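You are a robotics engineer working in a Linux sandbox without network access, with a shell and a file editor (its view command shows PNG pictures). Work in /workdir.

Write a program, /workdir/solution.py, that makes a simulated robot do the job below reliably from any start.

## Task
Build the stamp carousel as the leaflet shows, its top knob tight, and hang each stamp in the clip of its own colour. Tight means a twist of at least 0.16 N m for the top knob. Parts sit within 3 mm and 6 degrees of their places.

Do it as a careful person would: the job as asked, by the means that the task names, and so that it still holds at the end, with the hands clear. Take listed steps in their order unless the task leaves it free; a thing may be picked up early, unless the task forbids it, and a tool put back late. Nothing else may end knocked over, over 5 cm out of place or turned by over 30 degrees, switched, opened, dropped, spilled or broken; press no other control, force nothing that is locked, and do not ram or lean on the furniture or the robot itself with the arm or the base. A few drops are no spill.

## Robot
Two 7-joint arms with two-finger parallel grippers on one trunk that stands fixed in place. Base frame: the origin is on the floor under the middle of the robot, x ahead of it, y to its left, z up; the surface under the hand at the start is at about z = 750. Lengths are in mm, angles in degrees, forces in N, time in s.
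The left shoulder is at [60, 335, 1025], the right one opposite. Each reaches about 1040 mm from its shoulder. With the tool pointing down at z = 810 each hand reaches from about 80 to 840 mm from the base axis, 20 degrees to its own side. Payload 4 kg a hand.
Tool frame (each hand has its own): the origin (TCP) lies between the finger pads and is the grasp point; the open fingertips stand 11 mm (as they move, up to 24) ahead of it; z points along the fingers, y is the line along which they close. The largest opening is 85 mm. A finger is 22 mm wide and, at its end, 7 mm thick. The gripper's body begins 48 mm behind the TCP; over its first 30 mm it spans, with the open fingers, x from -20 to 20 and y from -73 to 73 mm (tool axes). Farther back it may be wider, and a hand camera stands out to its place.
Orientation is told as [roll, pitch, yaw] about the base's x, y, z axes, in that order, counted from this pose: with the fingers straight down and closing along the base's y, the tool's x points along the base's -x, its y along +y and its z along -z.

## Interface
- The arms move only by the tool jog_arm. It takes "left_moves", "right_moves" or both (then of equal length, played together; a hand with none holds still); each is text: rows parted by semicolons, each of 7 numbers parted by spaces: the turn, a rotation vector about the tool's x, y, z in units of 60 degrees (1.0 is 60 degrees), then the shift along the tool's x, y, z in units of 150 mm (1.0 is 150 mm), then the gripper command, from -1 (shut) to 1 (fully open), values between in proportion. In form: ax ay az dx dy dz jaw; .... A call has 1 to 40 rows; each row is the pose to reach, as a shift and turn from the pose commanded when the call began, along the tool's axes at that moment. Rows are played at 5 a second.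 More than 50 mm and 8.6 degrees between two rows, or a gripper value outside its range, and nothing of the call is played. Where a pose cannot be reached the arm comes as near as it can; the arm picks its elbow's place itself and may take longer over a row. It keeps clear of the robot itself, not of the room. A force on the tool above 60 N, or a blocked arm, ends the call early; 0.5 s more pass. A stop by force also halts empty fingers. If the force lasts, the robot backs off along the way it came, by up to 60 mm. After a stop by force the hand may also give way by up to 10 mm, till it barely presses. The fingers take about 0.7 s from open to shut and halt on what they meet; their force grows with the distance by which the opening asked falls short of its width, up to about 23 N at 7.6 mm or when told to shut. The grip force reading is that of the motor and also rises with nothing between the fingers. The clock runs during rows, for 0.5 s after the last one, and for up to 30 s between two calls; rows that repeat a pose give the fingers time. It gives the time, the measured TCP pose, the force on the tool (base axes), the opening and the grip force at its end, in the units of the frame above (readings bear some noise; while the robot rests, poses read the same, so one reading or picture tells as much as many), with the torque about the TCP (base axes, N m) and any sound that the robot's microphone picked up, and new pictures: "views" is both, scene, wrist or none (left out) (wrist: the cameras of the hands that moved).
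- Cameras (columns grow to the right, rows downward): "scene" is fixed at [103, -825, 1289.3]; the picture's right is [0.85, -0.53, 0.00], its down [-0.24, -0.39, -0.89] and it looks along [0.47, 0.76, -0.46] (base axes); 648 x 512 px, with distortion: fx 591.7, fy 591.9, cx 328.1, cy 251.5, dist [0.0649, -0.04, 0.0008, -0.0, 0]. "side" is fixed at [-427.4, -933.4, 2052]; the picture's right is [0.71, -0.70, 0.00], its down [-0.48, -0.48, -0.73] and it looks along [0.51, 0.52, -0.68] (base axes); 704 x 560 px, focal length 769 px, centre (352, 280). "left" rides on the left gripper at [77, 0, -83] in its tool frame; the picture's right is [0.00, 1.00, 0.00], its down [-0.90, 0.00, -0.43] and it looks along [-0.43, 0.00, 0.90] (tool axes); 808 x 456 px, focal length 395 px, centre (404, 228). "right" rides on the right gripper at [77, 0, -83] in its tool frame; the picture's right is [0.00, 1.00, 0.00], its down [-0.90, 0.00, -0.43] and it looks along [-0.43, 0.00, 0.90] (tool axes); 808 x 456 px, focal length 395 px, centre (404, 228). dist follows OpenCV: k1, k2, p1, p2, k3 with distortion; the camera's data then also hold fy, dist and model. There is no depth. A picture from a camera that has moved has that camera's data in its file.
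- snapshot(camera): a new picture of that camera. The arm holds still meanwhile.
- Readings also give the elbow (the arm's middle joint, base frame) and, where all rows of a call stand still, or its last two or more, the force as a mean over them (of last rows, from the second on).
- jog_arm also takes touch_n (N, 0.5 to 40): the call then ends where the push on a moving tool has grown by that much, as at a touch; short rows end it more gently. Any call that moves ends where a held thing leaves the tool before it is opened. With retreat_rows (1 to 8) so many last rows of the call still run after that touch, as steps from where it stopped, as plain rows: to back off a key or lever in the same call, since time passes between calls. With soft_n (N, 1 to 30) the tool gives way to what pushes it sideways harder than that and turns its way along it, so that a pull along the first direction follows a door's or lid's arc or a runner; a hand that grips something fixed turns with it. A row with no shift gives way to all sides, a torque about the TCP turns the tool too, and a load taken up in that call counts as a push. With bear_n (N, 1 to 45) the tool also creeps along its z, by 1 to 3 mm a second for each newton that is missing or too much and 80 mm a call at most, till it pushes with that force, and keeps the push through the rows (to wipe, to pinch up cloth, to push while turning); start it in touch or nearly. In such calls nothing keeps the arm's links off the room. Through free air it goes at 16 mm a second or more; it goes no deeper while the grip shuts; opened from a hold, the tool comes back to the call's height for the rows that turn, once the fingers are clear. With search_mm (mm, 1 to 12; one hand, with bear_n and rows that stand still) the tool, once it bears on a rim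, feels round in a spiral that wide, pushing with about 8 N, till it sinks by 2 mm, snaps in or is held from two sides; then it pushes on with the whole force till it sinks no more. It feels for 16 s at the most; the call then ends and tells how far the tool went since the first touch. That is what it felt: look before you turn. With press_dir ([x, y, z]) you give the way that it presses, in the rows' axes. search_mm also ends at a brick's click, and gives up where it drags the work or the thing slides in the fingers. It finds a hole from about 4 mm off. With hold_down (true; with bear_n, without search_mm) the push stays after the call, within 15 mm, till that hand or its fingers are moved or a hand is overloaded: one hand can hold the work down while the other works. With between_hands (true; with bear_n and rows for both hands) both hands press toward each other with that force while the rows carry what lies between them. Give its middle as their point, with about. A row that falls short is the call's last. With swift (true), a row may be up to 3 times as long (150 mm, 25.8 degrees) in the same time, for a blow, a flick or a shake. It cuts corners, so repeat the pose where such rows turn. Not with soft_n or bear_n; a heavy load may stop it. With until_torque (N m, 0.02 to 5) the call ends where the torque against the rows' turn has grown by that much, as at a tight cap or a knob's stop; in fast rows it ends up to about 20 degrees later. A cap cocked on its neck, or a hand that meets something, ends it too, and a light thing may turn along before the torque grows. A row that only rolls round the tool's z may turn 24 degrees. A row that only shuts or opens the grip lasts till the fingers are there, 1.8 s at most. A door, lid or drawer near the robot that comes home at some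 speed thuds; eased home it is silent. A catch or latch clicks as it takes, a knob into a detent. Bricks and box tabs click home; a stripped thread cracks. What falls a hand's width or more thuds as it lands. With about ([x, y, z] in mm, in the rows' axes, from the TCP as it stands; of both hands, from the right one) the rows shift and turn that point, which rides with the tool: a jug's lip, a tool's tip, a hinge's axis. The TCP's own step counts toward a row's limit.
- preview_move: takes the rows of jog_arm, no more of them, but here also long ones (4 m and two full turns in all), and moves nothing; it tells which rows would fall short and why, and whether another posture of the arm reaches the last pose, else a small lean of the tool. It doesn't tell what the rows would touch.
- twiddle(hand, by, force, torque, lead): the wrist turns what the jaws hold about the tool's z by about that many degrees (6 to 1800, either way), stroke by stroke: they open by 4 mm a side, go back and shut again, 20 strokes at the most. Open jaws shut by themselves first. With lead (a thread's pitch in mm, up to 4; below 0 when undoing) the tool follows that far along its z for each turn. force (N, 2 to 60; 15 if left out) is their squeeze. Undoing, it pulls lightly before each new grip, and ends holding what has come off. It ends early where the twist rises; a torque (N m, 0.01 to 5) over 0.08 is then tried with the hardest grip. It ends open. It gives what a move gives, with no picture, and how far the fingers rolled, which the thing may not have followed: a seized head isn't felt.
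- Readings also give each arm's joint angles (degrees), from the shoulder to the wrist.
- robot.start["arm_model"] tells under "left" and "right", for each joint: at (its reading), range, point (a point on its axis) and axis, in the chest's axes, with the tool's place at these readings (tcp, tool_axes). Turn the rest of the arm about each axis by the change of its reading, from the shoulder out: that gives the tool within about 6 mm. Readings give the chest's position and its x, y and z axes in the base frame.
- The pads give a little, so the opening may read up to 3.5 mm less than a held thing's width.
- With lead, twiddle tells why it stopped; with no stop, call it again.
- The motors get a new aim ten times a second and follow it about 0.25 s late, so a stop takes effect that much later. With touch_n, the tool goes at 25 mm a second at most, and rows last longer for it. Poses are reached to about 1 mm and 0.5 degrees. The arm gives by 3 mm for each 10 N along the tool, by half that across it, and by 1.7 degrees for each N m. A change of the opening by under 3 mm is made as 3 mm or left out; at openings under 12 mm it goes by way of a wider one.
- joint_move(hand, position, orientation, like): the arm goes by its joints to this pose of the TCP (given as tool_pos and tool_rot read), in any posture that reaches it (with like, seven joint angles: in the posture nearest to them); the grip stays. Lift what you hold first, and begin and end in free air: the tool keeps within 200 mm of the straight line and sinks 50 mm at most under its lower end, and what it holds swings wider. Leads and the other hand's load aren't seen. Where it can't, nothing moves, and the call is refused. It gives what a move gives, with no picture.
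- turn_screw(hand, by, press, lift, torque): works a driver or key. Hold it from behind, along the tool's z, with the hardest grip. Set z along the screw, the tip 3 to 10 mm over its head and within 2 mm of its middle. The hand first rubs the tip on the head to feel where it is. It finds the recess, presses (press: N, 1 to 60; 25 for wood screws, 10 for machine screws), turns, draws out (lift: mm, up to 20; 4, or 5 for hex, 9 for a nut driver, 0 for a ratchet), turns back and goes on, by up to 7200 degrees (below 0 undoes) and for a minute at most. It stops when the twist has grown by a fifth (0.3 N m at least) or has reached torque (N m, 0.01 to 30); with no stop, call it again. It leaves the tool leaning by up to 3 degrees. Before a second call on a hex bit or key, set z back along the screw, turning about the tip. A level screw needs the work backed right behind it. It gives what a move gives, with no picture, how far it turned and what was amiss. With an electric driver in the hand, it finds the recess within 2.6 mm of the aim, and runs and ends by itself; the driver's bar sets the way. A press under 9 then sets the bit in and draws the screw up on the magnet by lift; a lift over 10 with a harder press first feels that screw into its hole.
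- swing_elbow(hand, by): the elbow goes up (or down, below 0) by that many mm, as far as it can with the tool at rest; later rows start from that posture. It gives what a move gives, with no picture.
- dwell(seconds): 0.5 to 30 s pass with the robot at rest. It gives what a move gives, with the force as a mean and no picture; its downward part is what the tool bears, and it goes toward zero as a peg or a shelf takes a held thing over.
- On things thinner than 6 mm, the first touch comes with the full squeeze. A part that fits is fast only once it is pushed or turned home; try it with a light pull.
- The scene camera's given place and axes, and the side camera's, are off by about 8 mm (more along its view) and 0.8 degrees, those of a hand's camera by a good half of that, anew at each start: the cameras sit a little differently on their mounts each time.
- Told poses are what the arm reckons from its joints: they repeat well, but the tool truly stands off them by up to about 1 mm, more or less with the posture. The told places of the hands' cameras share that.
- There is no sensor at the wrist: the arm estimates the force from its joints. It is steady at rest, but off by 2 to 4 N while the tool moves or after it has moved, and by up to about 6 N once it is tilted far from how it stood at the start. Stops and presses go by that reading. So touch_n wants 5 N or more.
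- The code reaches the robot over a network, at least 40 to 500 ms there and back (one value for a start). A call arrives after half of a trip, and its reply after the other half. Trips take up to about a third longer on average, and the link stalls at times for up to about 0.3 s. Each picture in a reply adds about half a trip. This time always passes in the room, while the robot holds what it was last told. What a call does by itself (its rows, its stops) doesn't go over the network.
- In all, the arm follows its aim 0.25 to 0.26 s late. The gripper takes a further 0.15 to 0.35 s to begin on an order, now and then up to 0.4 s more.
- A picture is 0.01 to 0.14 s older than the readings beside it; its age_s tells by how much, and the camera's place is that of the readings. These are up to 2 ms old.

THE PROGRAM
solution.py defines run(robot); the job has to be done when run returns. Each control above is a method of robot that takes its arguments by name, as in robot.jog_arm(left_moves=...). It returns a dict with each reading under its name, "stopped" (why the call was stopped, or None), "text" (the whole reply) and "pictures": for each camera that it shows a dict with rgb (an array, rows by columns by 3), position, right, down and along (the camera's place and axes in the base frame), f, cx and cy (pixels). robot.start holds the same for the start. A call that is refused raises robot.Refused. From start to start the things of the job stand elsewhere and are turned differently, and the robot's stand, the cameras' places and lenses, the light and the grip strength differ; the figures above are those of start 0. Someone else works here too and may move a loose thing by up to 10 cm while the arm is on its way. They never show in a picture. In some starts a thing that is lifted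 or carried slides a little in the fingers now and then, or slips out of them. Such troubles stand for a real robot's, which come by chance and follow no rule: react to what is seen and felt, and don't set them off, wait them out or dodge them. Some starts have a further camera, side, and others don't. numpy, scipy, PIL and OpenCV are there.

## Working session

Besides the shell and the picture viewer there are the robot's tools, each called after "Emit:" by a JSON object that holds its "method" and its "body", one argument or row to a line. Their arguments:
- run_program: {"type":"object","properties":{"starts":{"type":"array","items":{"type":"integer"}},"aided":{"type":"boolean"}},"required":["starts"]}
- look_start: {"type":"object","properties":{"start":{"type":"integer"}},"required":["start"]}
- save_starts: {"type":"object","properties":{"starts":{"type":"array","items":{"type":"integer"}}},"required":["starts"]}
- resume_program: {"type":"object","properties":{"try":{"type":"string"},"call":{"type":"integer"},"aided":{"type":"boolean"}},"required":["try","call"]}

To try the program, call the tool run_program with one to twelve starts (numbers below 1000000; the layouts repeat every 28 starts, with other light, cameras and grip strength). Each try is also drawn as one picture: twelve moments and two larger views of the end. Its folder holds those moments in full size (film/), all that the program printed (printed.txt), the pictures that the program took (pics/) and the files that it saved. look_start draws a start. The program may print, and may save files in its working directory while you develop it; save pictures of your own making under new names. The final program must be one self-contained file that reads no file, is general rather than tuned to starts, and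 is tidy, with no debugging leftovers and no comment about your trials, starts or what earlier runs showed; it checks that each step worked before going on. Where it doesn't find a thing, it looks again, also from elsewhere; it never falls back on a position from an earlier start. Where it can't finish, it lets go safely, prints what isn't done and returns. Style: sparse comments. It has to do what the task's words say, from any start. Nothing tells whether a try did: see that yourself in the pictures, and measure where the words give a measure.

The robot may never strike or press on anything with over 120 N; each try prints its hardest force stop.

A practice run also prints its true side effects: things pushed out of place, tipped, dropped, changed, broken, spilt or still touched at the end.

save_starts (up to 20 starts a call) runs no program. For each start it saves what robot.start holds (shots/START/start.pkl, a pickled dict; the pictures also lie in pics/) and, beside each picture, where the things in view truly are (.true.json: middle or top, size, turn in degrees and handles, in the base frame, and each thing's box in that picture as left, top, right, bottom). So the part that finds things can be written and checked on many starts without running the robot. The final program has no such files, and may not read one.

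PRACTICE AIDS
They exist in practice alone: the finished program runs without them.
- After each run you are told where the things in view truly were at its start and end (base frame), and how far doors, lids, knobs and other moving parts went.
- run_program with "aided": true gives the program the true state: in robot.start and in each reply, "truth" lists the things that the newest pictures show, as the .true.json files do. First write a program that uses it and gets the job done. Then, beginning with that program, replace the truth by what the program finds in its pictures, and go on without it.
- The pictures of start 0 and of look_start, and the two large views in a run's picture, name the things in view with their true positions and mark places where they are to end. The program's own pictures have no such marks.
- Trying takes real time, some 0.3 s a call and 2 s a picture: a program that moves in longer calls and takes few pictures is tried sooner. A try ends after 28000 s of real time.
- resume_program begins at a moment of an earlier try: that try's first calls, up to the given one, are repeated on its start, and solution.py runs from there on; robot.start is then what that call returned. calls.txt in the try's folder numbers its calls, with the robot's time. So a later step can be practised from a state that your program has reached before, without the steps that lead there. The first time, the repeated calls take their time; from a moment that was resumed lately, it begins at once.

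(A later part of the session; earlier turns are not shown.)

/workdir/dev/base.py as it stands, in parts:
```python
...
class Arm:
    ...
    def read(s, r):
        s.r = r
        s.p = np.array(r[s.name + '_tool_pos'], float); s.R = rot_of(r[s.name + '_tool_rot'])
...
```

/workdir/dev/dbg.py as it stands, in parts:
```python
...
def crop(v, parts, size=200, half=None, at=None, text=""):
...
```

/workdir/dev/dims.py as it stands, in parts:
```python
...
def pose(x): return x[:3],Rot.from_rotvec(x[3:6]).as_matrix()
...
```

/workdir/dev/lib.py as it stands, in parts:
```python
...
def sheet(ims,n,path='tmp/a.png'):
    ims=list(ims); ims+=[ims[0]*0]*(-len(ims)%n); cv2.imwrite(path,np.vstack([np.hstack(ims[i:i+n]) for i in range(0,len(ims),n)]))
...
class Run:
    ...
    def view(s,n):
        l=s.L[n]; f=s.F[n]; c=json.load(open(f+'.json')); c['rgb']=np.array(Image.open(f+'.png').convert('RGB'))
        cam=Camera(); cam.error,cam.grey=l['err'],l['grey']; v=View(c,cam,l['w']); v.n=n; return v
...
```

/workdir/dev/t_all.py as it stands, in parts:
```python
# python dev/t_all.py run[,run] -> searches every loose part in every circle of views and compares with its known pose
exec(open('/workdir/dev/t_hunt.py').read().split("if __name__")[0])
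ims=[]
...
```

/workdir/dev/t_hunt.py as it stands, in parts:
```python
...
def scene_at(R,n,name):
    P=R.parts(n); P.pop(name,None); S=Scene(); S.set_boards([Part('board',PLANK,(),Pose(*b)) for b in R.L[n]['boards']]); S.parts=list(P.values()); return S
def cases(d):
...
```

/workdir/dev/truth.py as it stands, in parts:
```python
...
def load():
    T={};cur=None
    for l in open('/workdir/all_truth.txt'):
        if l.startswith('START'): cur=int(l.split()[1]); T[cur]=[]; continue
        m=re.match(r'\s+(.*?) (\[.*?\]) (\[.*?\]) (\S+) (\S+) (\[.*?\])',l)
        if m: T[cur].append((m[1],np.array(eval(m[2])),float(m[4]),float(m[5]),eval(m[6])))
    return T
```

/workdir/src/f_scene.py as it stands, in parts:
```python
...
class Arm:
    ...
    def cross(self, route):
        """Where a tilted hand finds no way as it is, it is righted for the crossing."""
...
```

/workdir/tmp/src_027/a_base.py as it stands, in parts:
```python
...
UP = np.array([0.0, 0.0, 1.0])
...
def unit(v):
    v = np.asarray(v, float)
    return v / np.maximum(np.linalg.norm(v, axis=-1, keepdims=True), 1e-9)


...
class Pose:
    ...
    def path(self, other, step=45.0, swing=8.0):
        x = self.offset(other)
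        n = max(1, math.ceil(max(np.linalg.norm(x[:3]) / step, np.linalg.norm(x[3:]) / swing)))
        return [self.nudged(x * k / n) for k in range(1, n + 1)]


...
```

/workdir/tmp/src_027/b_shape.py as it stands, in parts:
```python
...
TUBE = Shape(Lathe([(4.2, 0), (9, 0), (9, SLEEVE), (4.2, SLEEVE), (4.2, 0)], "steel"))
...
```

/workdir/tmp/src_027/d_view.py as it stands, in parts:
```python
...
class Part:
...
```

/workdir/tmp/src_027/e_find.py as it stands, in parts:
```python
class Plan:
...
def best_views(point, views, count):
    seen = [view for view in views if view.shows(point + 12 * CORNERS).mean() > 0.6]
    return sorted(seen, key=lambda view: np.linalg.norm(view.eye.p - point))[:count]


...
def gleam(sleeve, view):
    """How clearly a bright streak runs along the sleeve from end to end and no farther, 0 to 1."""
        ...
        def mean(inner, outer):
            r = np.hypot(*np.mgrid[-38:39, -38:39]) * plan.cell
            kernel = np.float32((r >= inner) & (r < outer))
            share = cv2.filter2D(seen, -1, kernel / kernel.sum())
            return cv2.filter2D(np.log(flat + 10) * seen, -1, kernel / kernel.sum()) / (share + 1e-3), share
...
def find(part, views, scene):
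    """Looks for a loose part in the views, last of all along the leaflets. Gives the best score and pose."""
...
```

View /workdir/tmp/a.png

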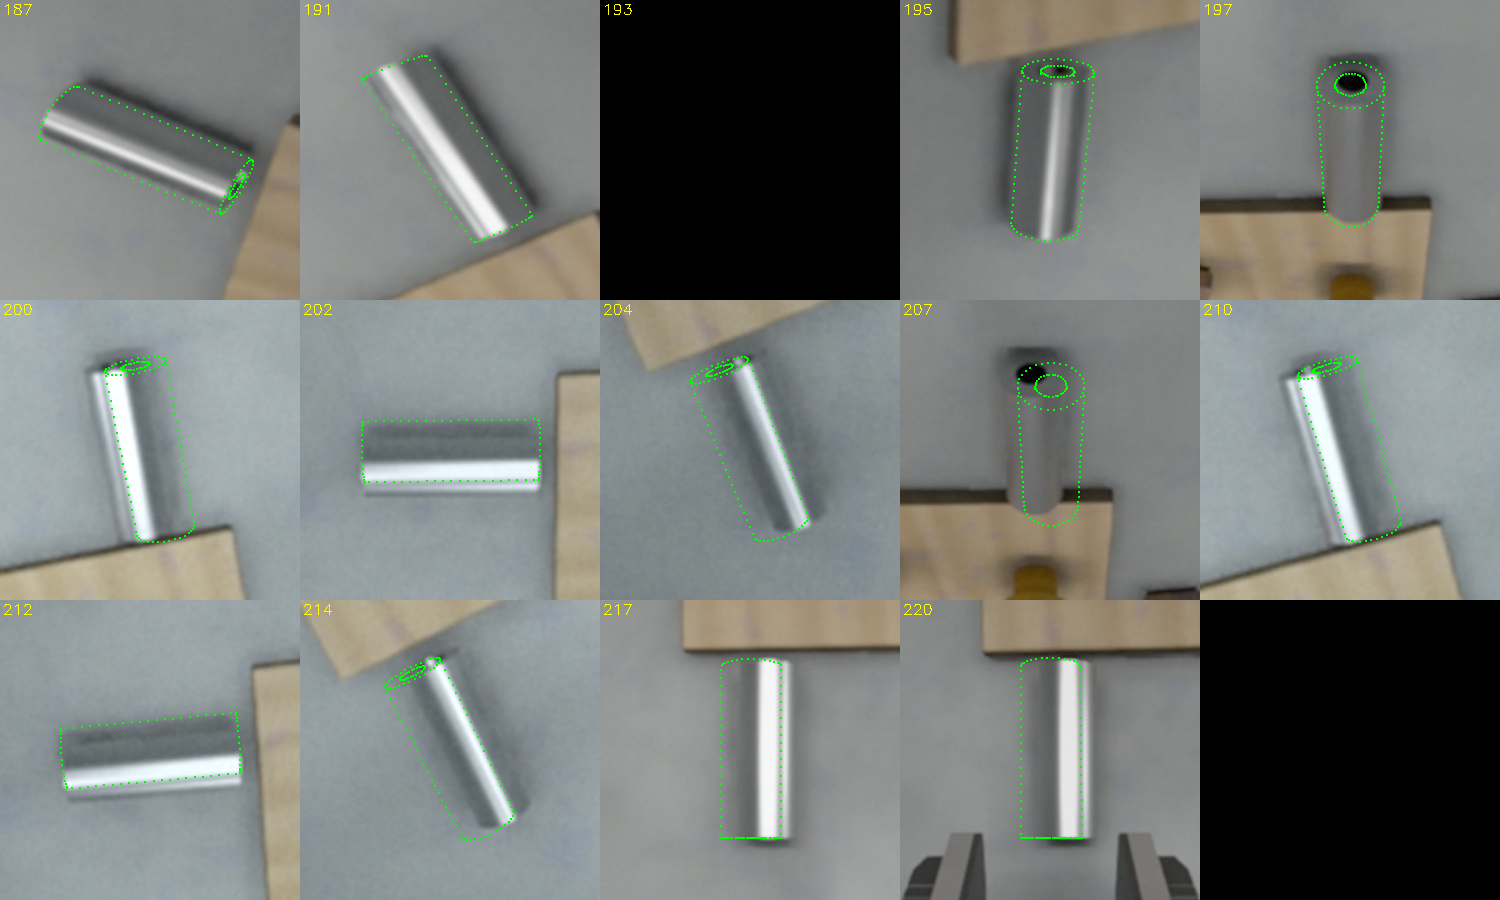

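```bash
cd /workdir; ls runs/029_start54/pics | head -8; grep "found.*sleeve.*lean [5-9][0-9]\|found.*sleeve.*NOT" runs/02[1-9]*/log.txt | cut -c6-200; cat dev/t_refind.py; cat dev/t_hunt.py
```

```text
000_left.json
000_left.png
000_right.json
000_right.png
000_scene.json
000_scene.png
000_side.json
000_side.png
021_start31/log.txt:    found second sleeve [870.8 201.3 758.2] lean 90 yaw -95 0.61 label 0.00
021_start31/log.txt:    found second sleeve [495.7 124.4 758.4] lean 90 yaw -91 0.73 label 0.00
021_start31/log.txt:    found second sleeve NOT
021_start31/log.txt:    found second sleeve [490.9 116.  757.7] lean 90 yaw -96 0.58 label 0.00
021_start45/log.txt:    found second sleeve [443.3  51.3 758.4] lean 90 yaw -100 0.68 label 0.00
021_start45/log.txt:    found second sleeve NOT
021_start45/log.txt:    found second sleeve [ 419.2 -188.   765.7] lean 90 yaw -176 0.70 label 0.00
021_start51/log.txt:    found second sleeve [ 513.2 -113.6  757.7] lean 90 yaw -106 0.69 label 0.00
021_start51/log.txt:    found second sleeve [ 513.5 -114.   757.5] lean 90 yaw -85 0.69 label 0.00
023_start12/log.txt:    found first sleeve [484.6  54.5 757.1] lean 90 yaw -47 0.78 label 0.00
023_start12/log.txt:    found second sleeve [ 531.6 -124.7  758.1] lean 90 yaw -113 0.81 label 0.00
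023_start12/log.txt:    found second sleeve [ 444.2 -253.   766.9] lean 90 yaw 10 0.70 label 0.00
023_start6/log.txt:    found second sleeve [301.  229.2 758.7] lean 90 yaw -174 0.78 label 0.00
023_start6/log.txt:    found second sleeve [515.9 -76.7 756.6] lean 90 yaw -99 0.88 label 0.00
023_start6/log.txt:    found second sleeve [ 505.  -134.2  757.1] lean 90 yaw -30 0.72 label 0.00
023_start6/log.txt:    found second sleeve [ 505.  -134.4  757.1] lean 90 yaw 30 0.72 label 0.00
023_start8/log.txt:    found second sleeve [585.2 194.5 757.6] lean 90 yaw 81 0.86 label 0.00
023_start8/log.txt:    found first sleeve [ 586.8 -164.3  765.2] lean 90 yaw 3 0.83 label 0.00
023_start8/log.txt:    found first sleeve [386.4 -52.3 758.7] lean 90 yaw -87 0.72 label 0.00
023_start8/log.txt:    found first sleeve [390.7 -18.6 757.7] lean 90 yaw 52 0.87 label 0.00
023_start8/log.txt:    found second sleeve [436.6 -85.7 757.7] lean 90 yaw -112 0.75 label 0.00
023_start8/log.txt:    found second sleeve [ 452.6 -174.4  758.2] lean 90 yaw 86 0.75 label 0.00
023_start8/log.txt:    found second sleeve [ 451.9 -174.7  760.7] lean 90 yaw -52 0.78 label 0.00
023_start8/log.txt:    found second sleeve [ 452.5 -175.7  758.2] lean 90 yaw -119 0.73 label 0.00
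023_start8/log.txt:    found second sleeve [ 452.4 -175.3  758.6] lean 90 yaw -108 0.72 label 0.00
023_start8/log.txt:    found second sleeve [ 452.3 -175.3  759.8] lean 90 yaw 158 0.70 label 0.00
023_start8/log.txt:    found second sleeve [ 452.4 -175.2  758.9] lean 90 yaw -120 0.74 label 0.00
023_start8/log.txt:    found second sleeve [ 452.3 -175.3  760.1] lean 90 yaw -136 0.71 label 0.00
026_start14/log.txt:    found second sleeve [ 549.4 -205.5  757.7] lean 90 yaw -46 0.82 label 0.00 [(396, [549.0, -207.0, 758.0], 90)]
026_start15/log.txt:    found second sleeve NOT [(1007, [489.0, -237.0, 784.0], 0)]
026_start15/log.txt:    found second sleeve NOT [(1064, [666.0, -49.0, 758.0], 90)]
026_start15/log.txt:    found second sleeve NOT [(1072, [666.0, -49.0, 758.0], 90)]
026_start15/log.txt:    found second sleeve NOT [(1085, [666.0, -49.0, 758.0], 90)]
026_start15/log.txt:    found second sleeve NOT [(1098, [666.0, -49.0, 758.0], 90)]
026_start15/log.txt:    found second sleeve [180.1 164.4 766.4] lean 83 yaw 88 0.00 label 0.00 [(1110, [666.0, -49.0, 758.0], 90)]
026_start15/log.txt:    found second sleeve NOT [(1119, [666.0, -49.0, 758.0], 90)]
026_start15/log.txt:    found second sleeve NOT [(1131, [666.0, -49.0, 758.0], 90)]
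026_start15/log.txt:    found second sleeve [666.2 -47.6 758.9] lean 90 yaw -175 0.88 label 0.00 [(1144, [666.0, -49.0, 758.0], 90)]
026_start16/log.txt:    found second sleeve [558.3 123.6 758.9] lean 90 yaw -60 0.70 label 0.00 [(296, [559.0, 125.0, 758.0], 90)]
026_start18/log.txt:    found second sleeve NOT [(299, [475.0, 29.0, 758.0], 90)]
026_start18/log.txt:    found second sleeve [475.9  27.7 757.8] lean 90 yaw -149 0.80 label 0.00 [(313, [475.0, 29.0, 758.0], 90)]
026_start18/log.txt:    found second sleeve [521.6 104.9 758.9] lean 90 yaw -28 0.67 label 0.00 [(333, [521.0, 106.0, 758.0], 90)]
027_start1/log.txt:    found first sleeve [ 457.4 -113.5  758.3] lean 90 yaw -140 0.82 label 0.00 [(44, [457.0, -114.0, 758.0], 90)]
027_start1/log.txt:    found second sleeve [594.3 115.3 757.5] lean 90 yaw 52 0.87 label 0.00 [(228, [593.0, 115.0, 758.0], 90)]
027_start15/log.txt:    found second sleeve [ 493.4 -164.1  758.9] lean 90 yaw -94 0.81 label 0.00 [(388, [493.0, -165.0, 758.0], 90)]
027_start2/log.txt:    found second sleeve [410.3 100.7 758.9] lean 90 yaw -43 0.71 label 0.00 [(283, [410.0, 101.0, 758.0], 90)]
027_start25/log.txt:    found first sleeve [ 514.  -289.   766.9] lean 90 yaw -113 0.79 label 0.00 [(56, [515.0, -290.0, 766.0], 90)]
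027_start51/log.txt:    found second sleeve [ 513.1 -113.6  757.7] lean 90 yaw 93 0.78 label 0.00 
029_start39/log.txt:    found second sleeve [633.2  64.3 757.5] lean 90 yaw -97 0.82 label 0.00 
029_start41/log.txt:    found first sleeve NOT [(73, [506.0, -147.0, 776.0], 0)]
029_start48/log.txt:    found second sleeve [432.8 133.1 757.6] lean 90 yaw -111 0.83 label 0.00 
029_start48/log.txt:    found second sleeve [460.2 134.9 758.2] lean 90 yaw 29 0.71 label 0.00 [(254, [460.0, 135.0, 758.0], 90)]
029_start49/log.txt:    found second sleeve [ 378.  -490.8  758.8] lean 90 yaw -61 0.73 label 0.00 
029_start49/log.txt:    found second sleeve [ 449.  -438.3  766.9] lean 90 yaw 26 0.63 label 0.00 [(251, [447.0, -440.0, 766.0], 90)]
029_start49/log.txt:    found second sleeve [ 410.  -389.   766.9] lean 90 yaw -22 0.64 label 0.00 [(264, [408.0, -393.0, 766.0], 90)]
029_start49/log.txt:    found second sleeve [ 409.6 -390.1  766.9] lean 90 yaw 171 0.70 label 0.00 [(277, [408.0, -393.0, 766.0], 90)]
029_start49/log.txt:    found second sleeve [ 446.1 -395.2  766.9] lean 90 yaw 160 0.67 label 0.00 [(296, [445.0, -398.0, 766.0], 90)]
029_start49/log.txt:    found second sleeve [ 338.7 -385.   765.9] lean 90 yaw -2 0.67 label 0.00 [(317, [337.0, -387.0, 766.0], 90)]
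029_start49/log.txt:    found second sleeve [ 338.8 -384.1  766.9] lean 90 yaw -21 0.71 label 0.00 [(330, [337.0, -387.0, 766.0], 90)]
029_start54/log.txt:    found second sleeve [ 362.7 -149.2  758.8] lean 90 yaw -172 0.68 label 0.00 
029_start54/log.txt:    found second sleeve [ 363.6 -143.1  760.6] lean 90 yaw 6 0.69 label 0.00 [(203, [363.0, -149.0, 758.0], 90)]
029_start54/log.txt:    found second sleeve [ 363.2 -142.9  760.6] lean 90 yaw 158 0.71 label 0.00 [(213, [363.0, -149.0, 758.0], 90)]
029_start54/log.txt:    found second sleeve [ 356.6 -182.   757.9] lean 90 yaw 111 0.79 label 0.00 [(233, [357.0, -182.0, 758.0], 90)]
029_start54/log.txt:    found second sleeve [ 331.8 -135.5  758.9] lean 90 yaw -39 0.74 label 0.00 [(247, [332.0, -136.0, 758.0], 90)]
029_start54/log.txt:    found second sleeve [284.5 -71.5 757.9] lean 90 yaw -180 0.72 label 0.00 [(269, [285.0, -71.0, 758.0], 90)]
029_start54/log.txt:    found second sleeve [285.  -65.8 760.5] lean 90 yaw 43 0.70 label 0.00 [(283, [285.0, -71.0, 758.0], 90)]
# python dev/t_refind.py run first_view part  -> repeats the search on three views
exec(open('/workdir/dev/lib.py').read())
def refind(d,n0,name,count=3):
    R=Run(d); ns=[n for n in R.L if n>=n0][:count]; V=[R.view(n) for n in ns]; P=R.parts(ns[-1]); P.pop(name,None)
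    S=Scene(); S.set_boards([Part('board',PLANK,(),Pose(*b)) for b in R.L[ns[-1]]['boards']]); S.parts=list(P.values())
    p={k.name:k for k in kit()}[name]; t=time.time(); sc,p.pose=find(p,V,S)
    print(d,ns,name,'%.2f'%sc,p.pose and (p.centre,'lean %.0f clear %.1f'%(lean(p.pose.R),S.clearance(p))),'%.1fs'%(time.time()-t),flush=True)
    return [crop(v,[p],300) for v in V] if p.pose else []
if __name__=='__main__':
    ims=[]
    for a in sys.argv[1:]:
        d,n,name=a.split(':'); ims+=refind(d,int(n),name)
    sheet(ims,3)
# python dev/t_hunt.py run[,run] [show]  -> repeats every search of the logged hunts and compares with the logged truth
exec(open('/workdir/dev/lib.py').read())
def scene_at(R,n,name):
    P=R.parts(n); P.pop(name,None); S=Scene(); S.set_boards([Part('board',PLANK,(),Pose(*b)) for b in R.L[n]['boards']]); S.parts=list(P.values()); return S
def cases(d):
    R=Run(d); group=None; start=None; out=[]; n=0
    for l in open(R.d+'/log.txt'):
        if l.startswith('#'): n=int(l[1:].split()[0]); start=n if start is None else start
        if l.startswith('=='): start=None; group=None
        m=re.match(r'    found (.*?) (NOT|\[).*\[\((\d+), \[([^\]]*)\], (\w+)\)\]',l)
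        if l.startswith('    foot'): group=[k for k in R.L if start is not None and start<=k<=n+2]; start=None
        if m and group: out.append((m[1],group,np.array(eval(m[4])),m[2]!='NOT'))
    return R,out
if __name__=='__main__':
    ims=[]
    for d in sys.argv[1].split(','):
        R,C=cases(d); done={}
        for name,ns,truth,was in C:
            key=(name,tuple(truth)); done[key]=done.get(key,0)+1
            if done[key]>(3 if 'all' not in sys.argv else 99) or len(sys.argv)>2 and sys.argv[2] not in name+'all': continue
            V=[R.view(n) for n in ns]; S=scene_at(R,ns[-1],name); p={k.name:k for k in kit()}[name]; t=time.time(); sc,p.pose=find(p,V,S)
            off=np.linalg.norm(p.centre-truth) if p.pose else 999; vis=len(best_views(truth,V,9))
            print(d,ns[0],len(ns),name,truth,'vis',vis,'%.2f'%sc,'OK' if off<6 else 'wrong',p.pose and (p.centre,'lean %.0f'%lean(p.pose.R)),'%.1fs'%(time.time()-t),flush=True)
            if p.pose and (off>6 and sc>0.5): ims+=([crop(v,[p]+S.parts,220) for v in best_views(p.centre,V,3)]+[np.zeros((220,220,3),np.uint8)]*3)[:3]
    if ims: sheet(ims,6)
```

```bash
cd /workdir; cat > dev/t_sleeve.py <<'E'
exec(open('/workdir/dev/t_hunt.py').read().replace("__name__=='__main__'","0"))
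def data():
    if os.path.exists('tmp/sleeves.pkl'): return pickle.load(open('tmp/sleeves.pkl','rb'))
    out=[]
    for d in '026_start14 026_start15 026_start16 026_start18 027_start1 027_start15 027_start2 027_start25 029_start48 029_start49 029_start54'.split():
        R,C=cases(d)
        for name,ns,truth,was in C:
            if 'sleeve' in name and truth[2]<770 and was and len(best_views(truth,[R.view(n) for n in ns],9))>1: out.append((d,name,ns,truth))
    pickle.dump(out,open('tmp/sleeves.pkl','wb')); return out
ims=[]; E=[]
for d,name,ns,truth in data():
    R=Run(d); V=[R.view(n) for n in ns]; S=scene_at(R,ns[-1],name); p=Part(name,TUBE); t=time.time(); sc,p.pose=find(p,V,S)
    if p.pose is None: print(d,'none'); continue
    e=p.centre-truth; ax=p.pose.R[:,2]; side=unit(cross(UP,ax)); E.append(abs(e@side))
    print(d,ns[0],len(ns),'%.2f'%sc,'side %.1f along %.1f z %.1f'%(e@side,e@ax,e[2]),'%.1fs'%(time.time()-t),[round(float(gleam(p,v)),1) for v in best_views(p.centre,V,3)],flush=True)
    ims+=([crop(v,[p],160,36) for v in best_views(p.centre,V,3)]+[np.zeros((160,160,3),np.uint8)]*3)[:3]
print('mean %.2f max %.1f'%(np.mean(E),max(E))); sheet(ims,9)
E
export OMP_NUM_THREADS=1 OPENBLAS_NUM_THREADS=1; python dev/t_sleeve.py
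```

```text
026_start14 393 3 0.86 side -1.5 along 0.5 z -0.3 1.0s [1.0, 1.0, 1.0]
026_start15 1107 3 0.45 side -46.8 along -48.2 z 27.5 2.2s [0.0]
026_start15 1135 6 0.92 side -1.4 along -0.1 z 0.9 0.7s [1.0, 0.1]
026_start16 293 3 0.74 side 1.2 along -1.0 z 0.9 1.1s [1.0, 1.0, 0.0]
026_start18 304 6 0.84 side -1.4 along 0.8 z -0.2 0.8s [1.0, 1.0, 1.0]
026_start18 330 3 0.71 side -1.2 along 0.5 z 0.9 1.0s [1.0, 1.0, 0.7]
027_start1 41 3 0.86 side 0.5 along 0.4 z 0.3 1.1s [1.0, 1.0, 1.0]
027_start1 225 3 0.90 side -1.4 along 0.1 z -0.5 0.9s [1.0, 1.0, 0.0]
027_start15 385 3 0.85 side -0.5 along 0.9 z 0.9 1.6s [1.0, 1.0, 1.0]
027_start2 280 3 0.75 side 0.2 along -0.4 z 0.9 0.8s [1.0, 1.0, 0.6]
027_start25 53 3 0.83 side 1.4 along 0.6 z 0.9 1.2s [1.0, 1.0, 1.0]
029_start48 251 3 0.75 side -0.2 along 0.1 z 0.2 0.7s [1.0, 1.0, 1.0]
029_start49 248 3 0.67 side -1.9 along -1.8 z 0.9 1.0s [1.0, 1.0, 0.8]
029_start49 261 3 0.68 side -4.2 along -1.4 z 0.9 1.2s [1.0, 1.0, 1.0]
029_start49 274 3 0.74 side -3.2 along -1.1 z 0.9 1.1s [1.0, 1.0, 1.0]
029_start49 293 3 0.71 side -3.0 along -0.6 z 0.9 1.1s [1.0, 1.0, 1.0]
029_start49 314 3 0.71 side 2.0 along 1.6 z -0.1 1.0s [1.0, 1.0, 1.0]
029_start49 327 3 0.75 side 3.0 along 1.6 z 0.9 0.9s [1.0, 1.0, 1.0]
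029_start54 200 3 0.73 side 6.0 along 0.4 z 2.6 1.2s [1.0, 1.0, 1.0]
029_start54 210 3 0.75 side 6.1 along 0.0 z 2.6 1.0s [1.0, 1.0, 1.0]
029_start54 230 3 0.83 side 0.3 along 0.3 z -0.1 0.8s [1.0, 1.0, 1.0]
029_start54 244 3 0.78 side -0.2 along 0.5 z 0.9 0.9s [1.0, 1.0, 1.0]
029_start54 266 3 0.76 side -0.6 along -0.5 z -0.1 1.0s [1.0, 1.0, 1.0]
029_start54 280 3 0.74 side 5.2 along -0.4 z 2.5 1.1s [1.0, 1.0, 1.0]
mean 3.87 max 46.8
```

View /workdir/tmp/a.png

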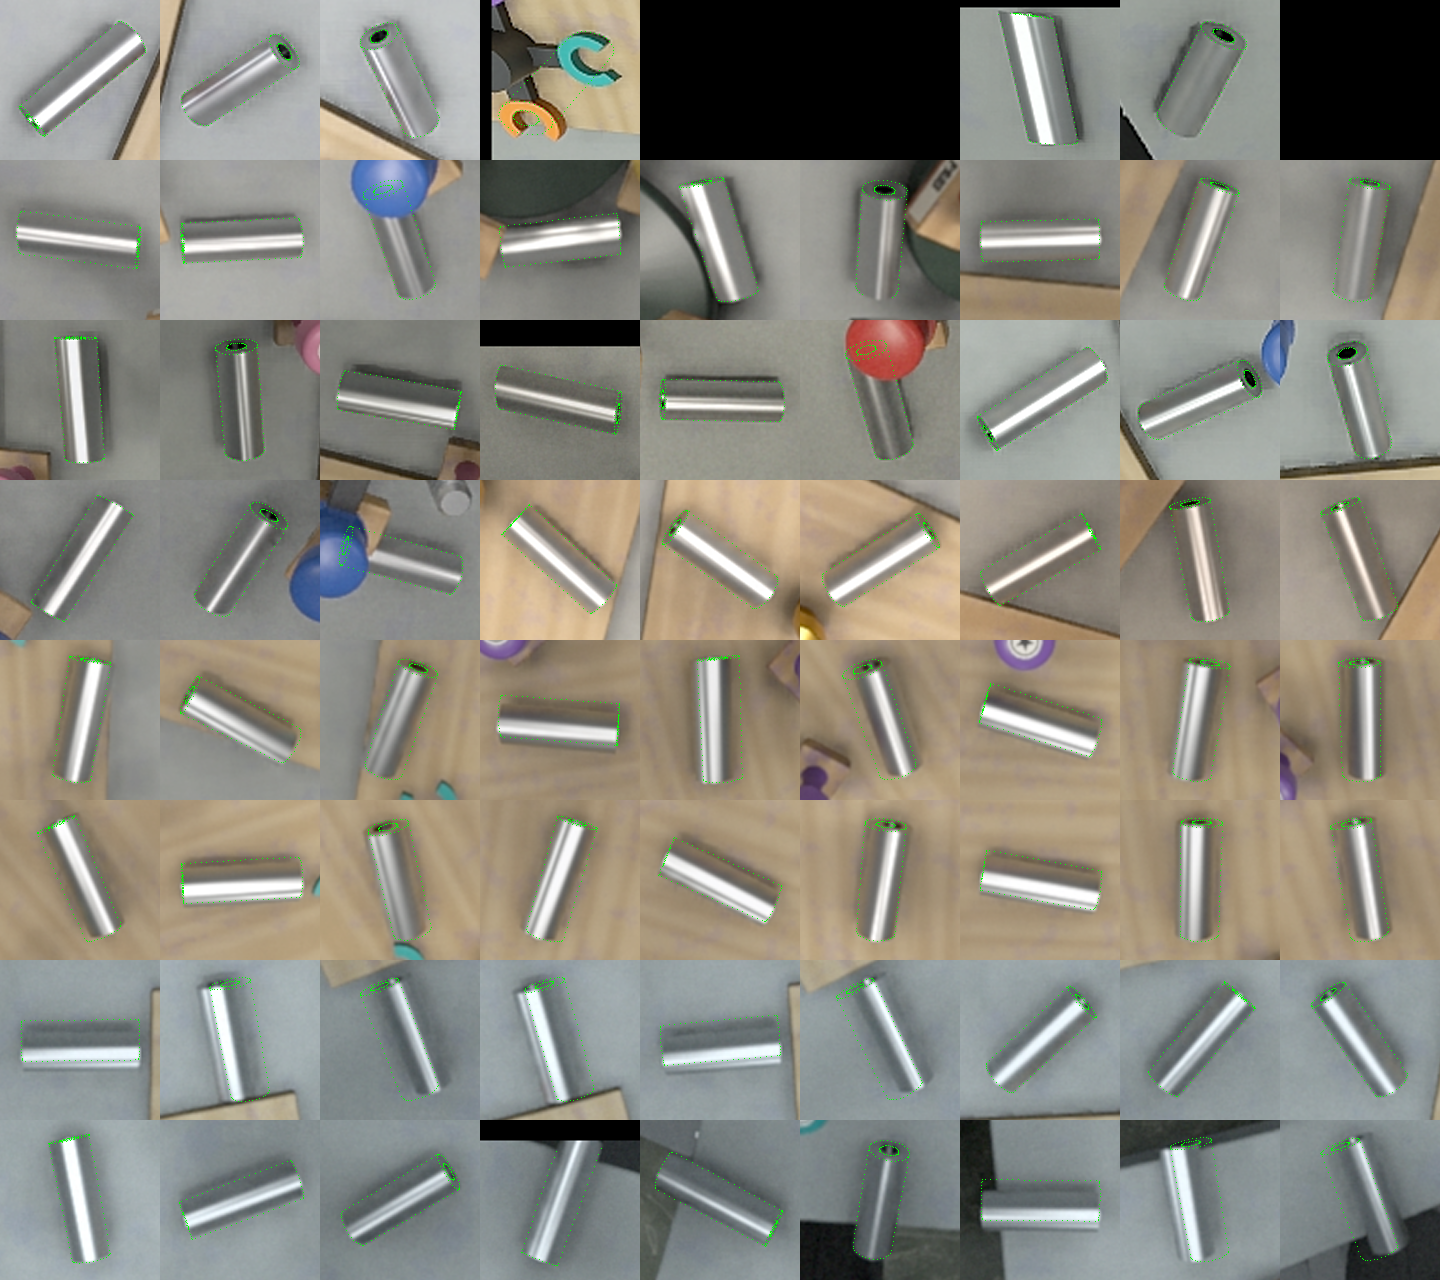

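```bash
cd /workdir && ls && wc -l src/*.py
```

```text
all_truth.txt
dev
log.txt
pics
runs
shots
solution.py
src
start0
tmp
   126 src/a_base.py
   176 src/b_shape.py
    71 src/c_chain.py
   252 src/d_view.py
   370 src/e_find.py
   338 src/f_scene.py
   293 src/g_watch.py
   276 src/h_plan.py
   402 src/i_job.py
  2304 total
```

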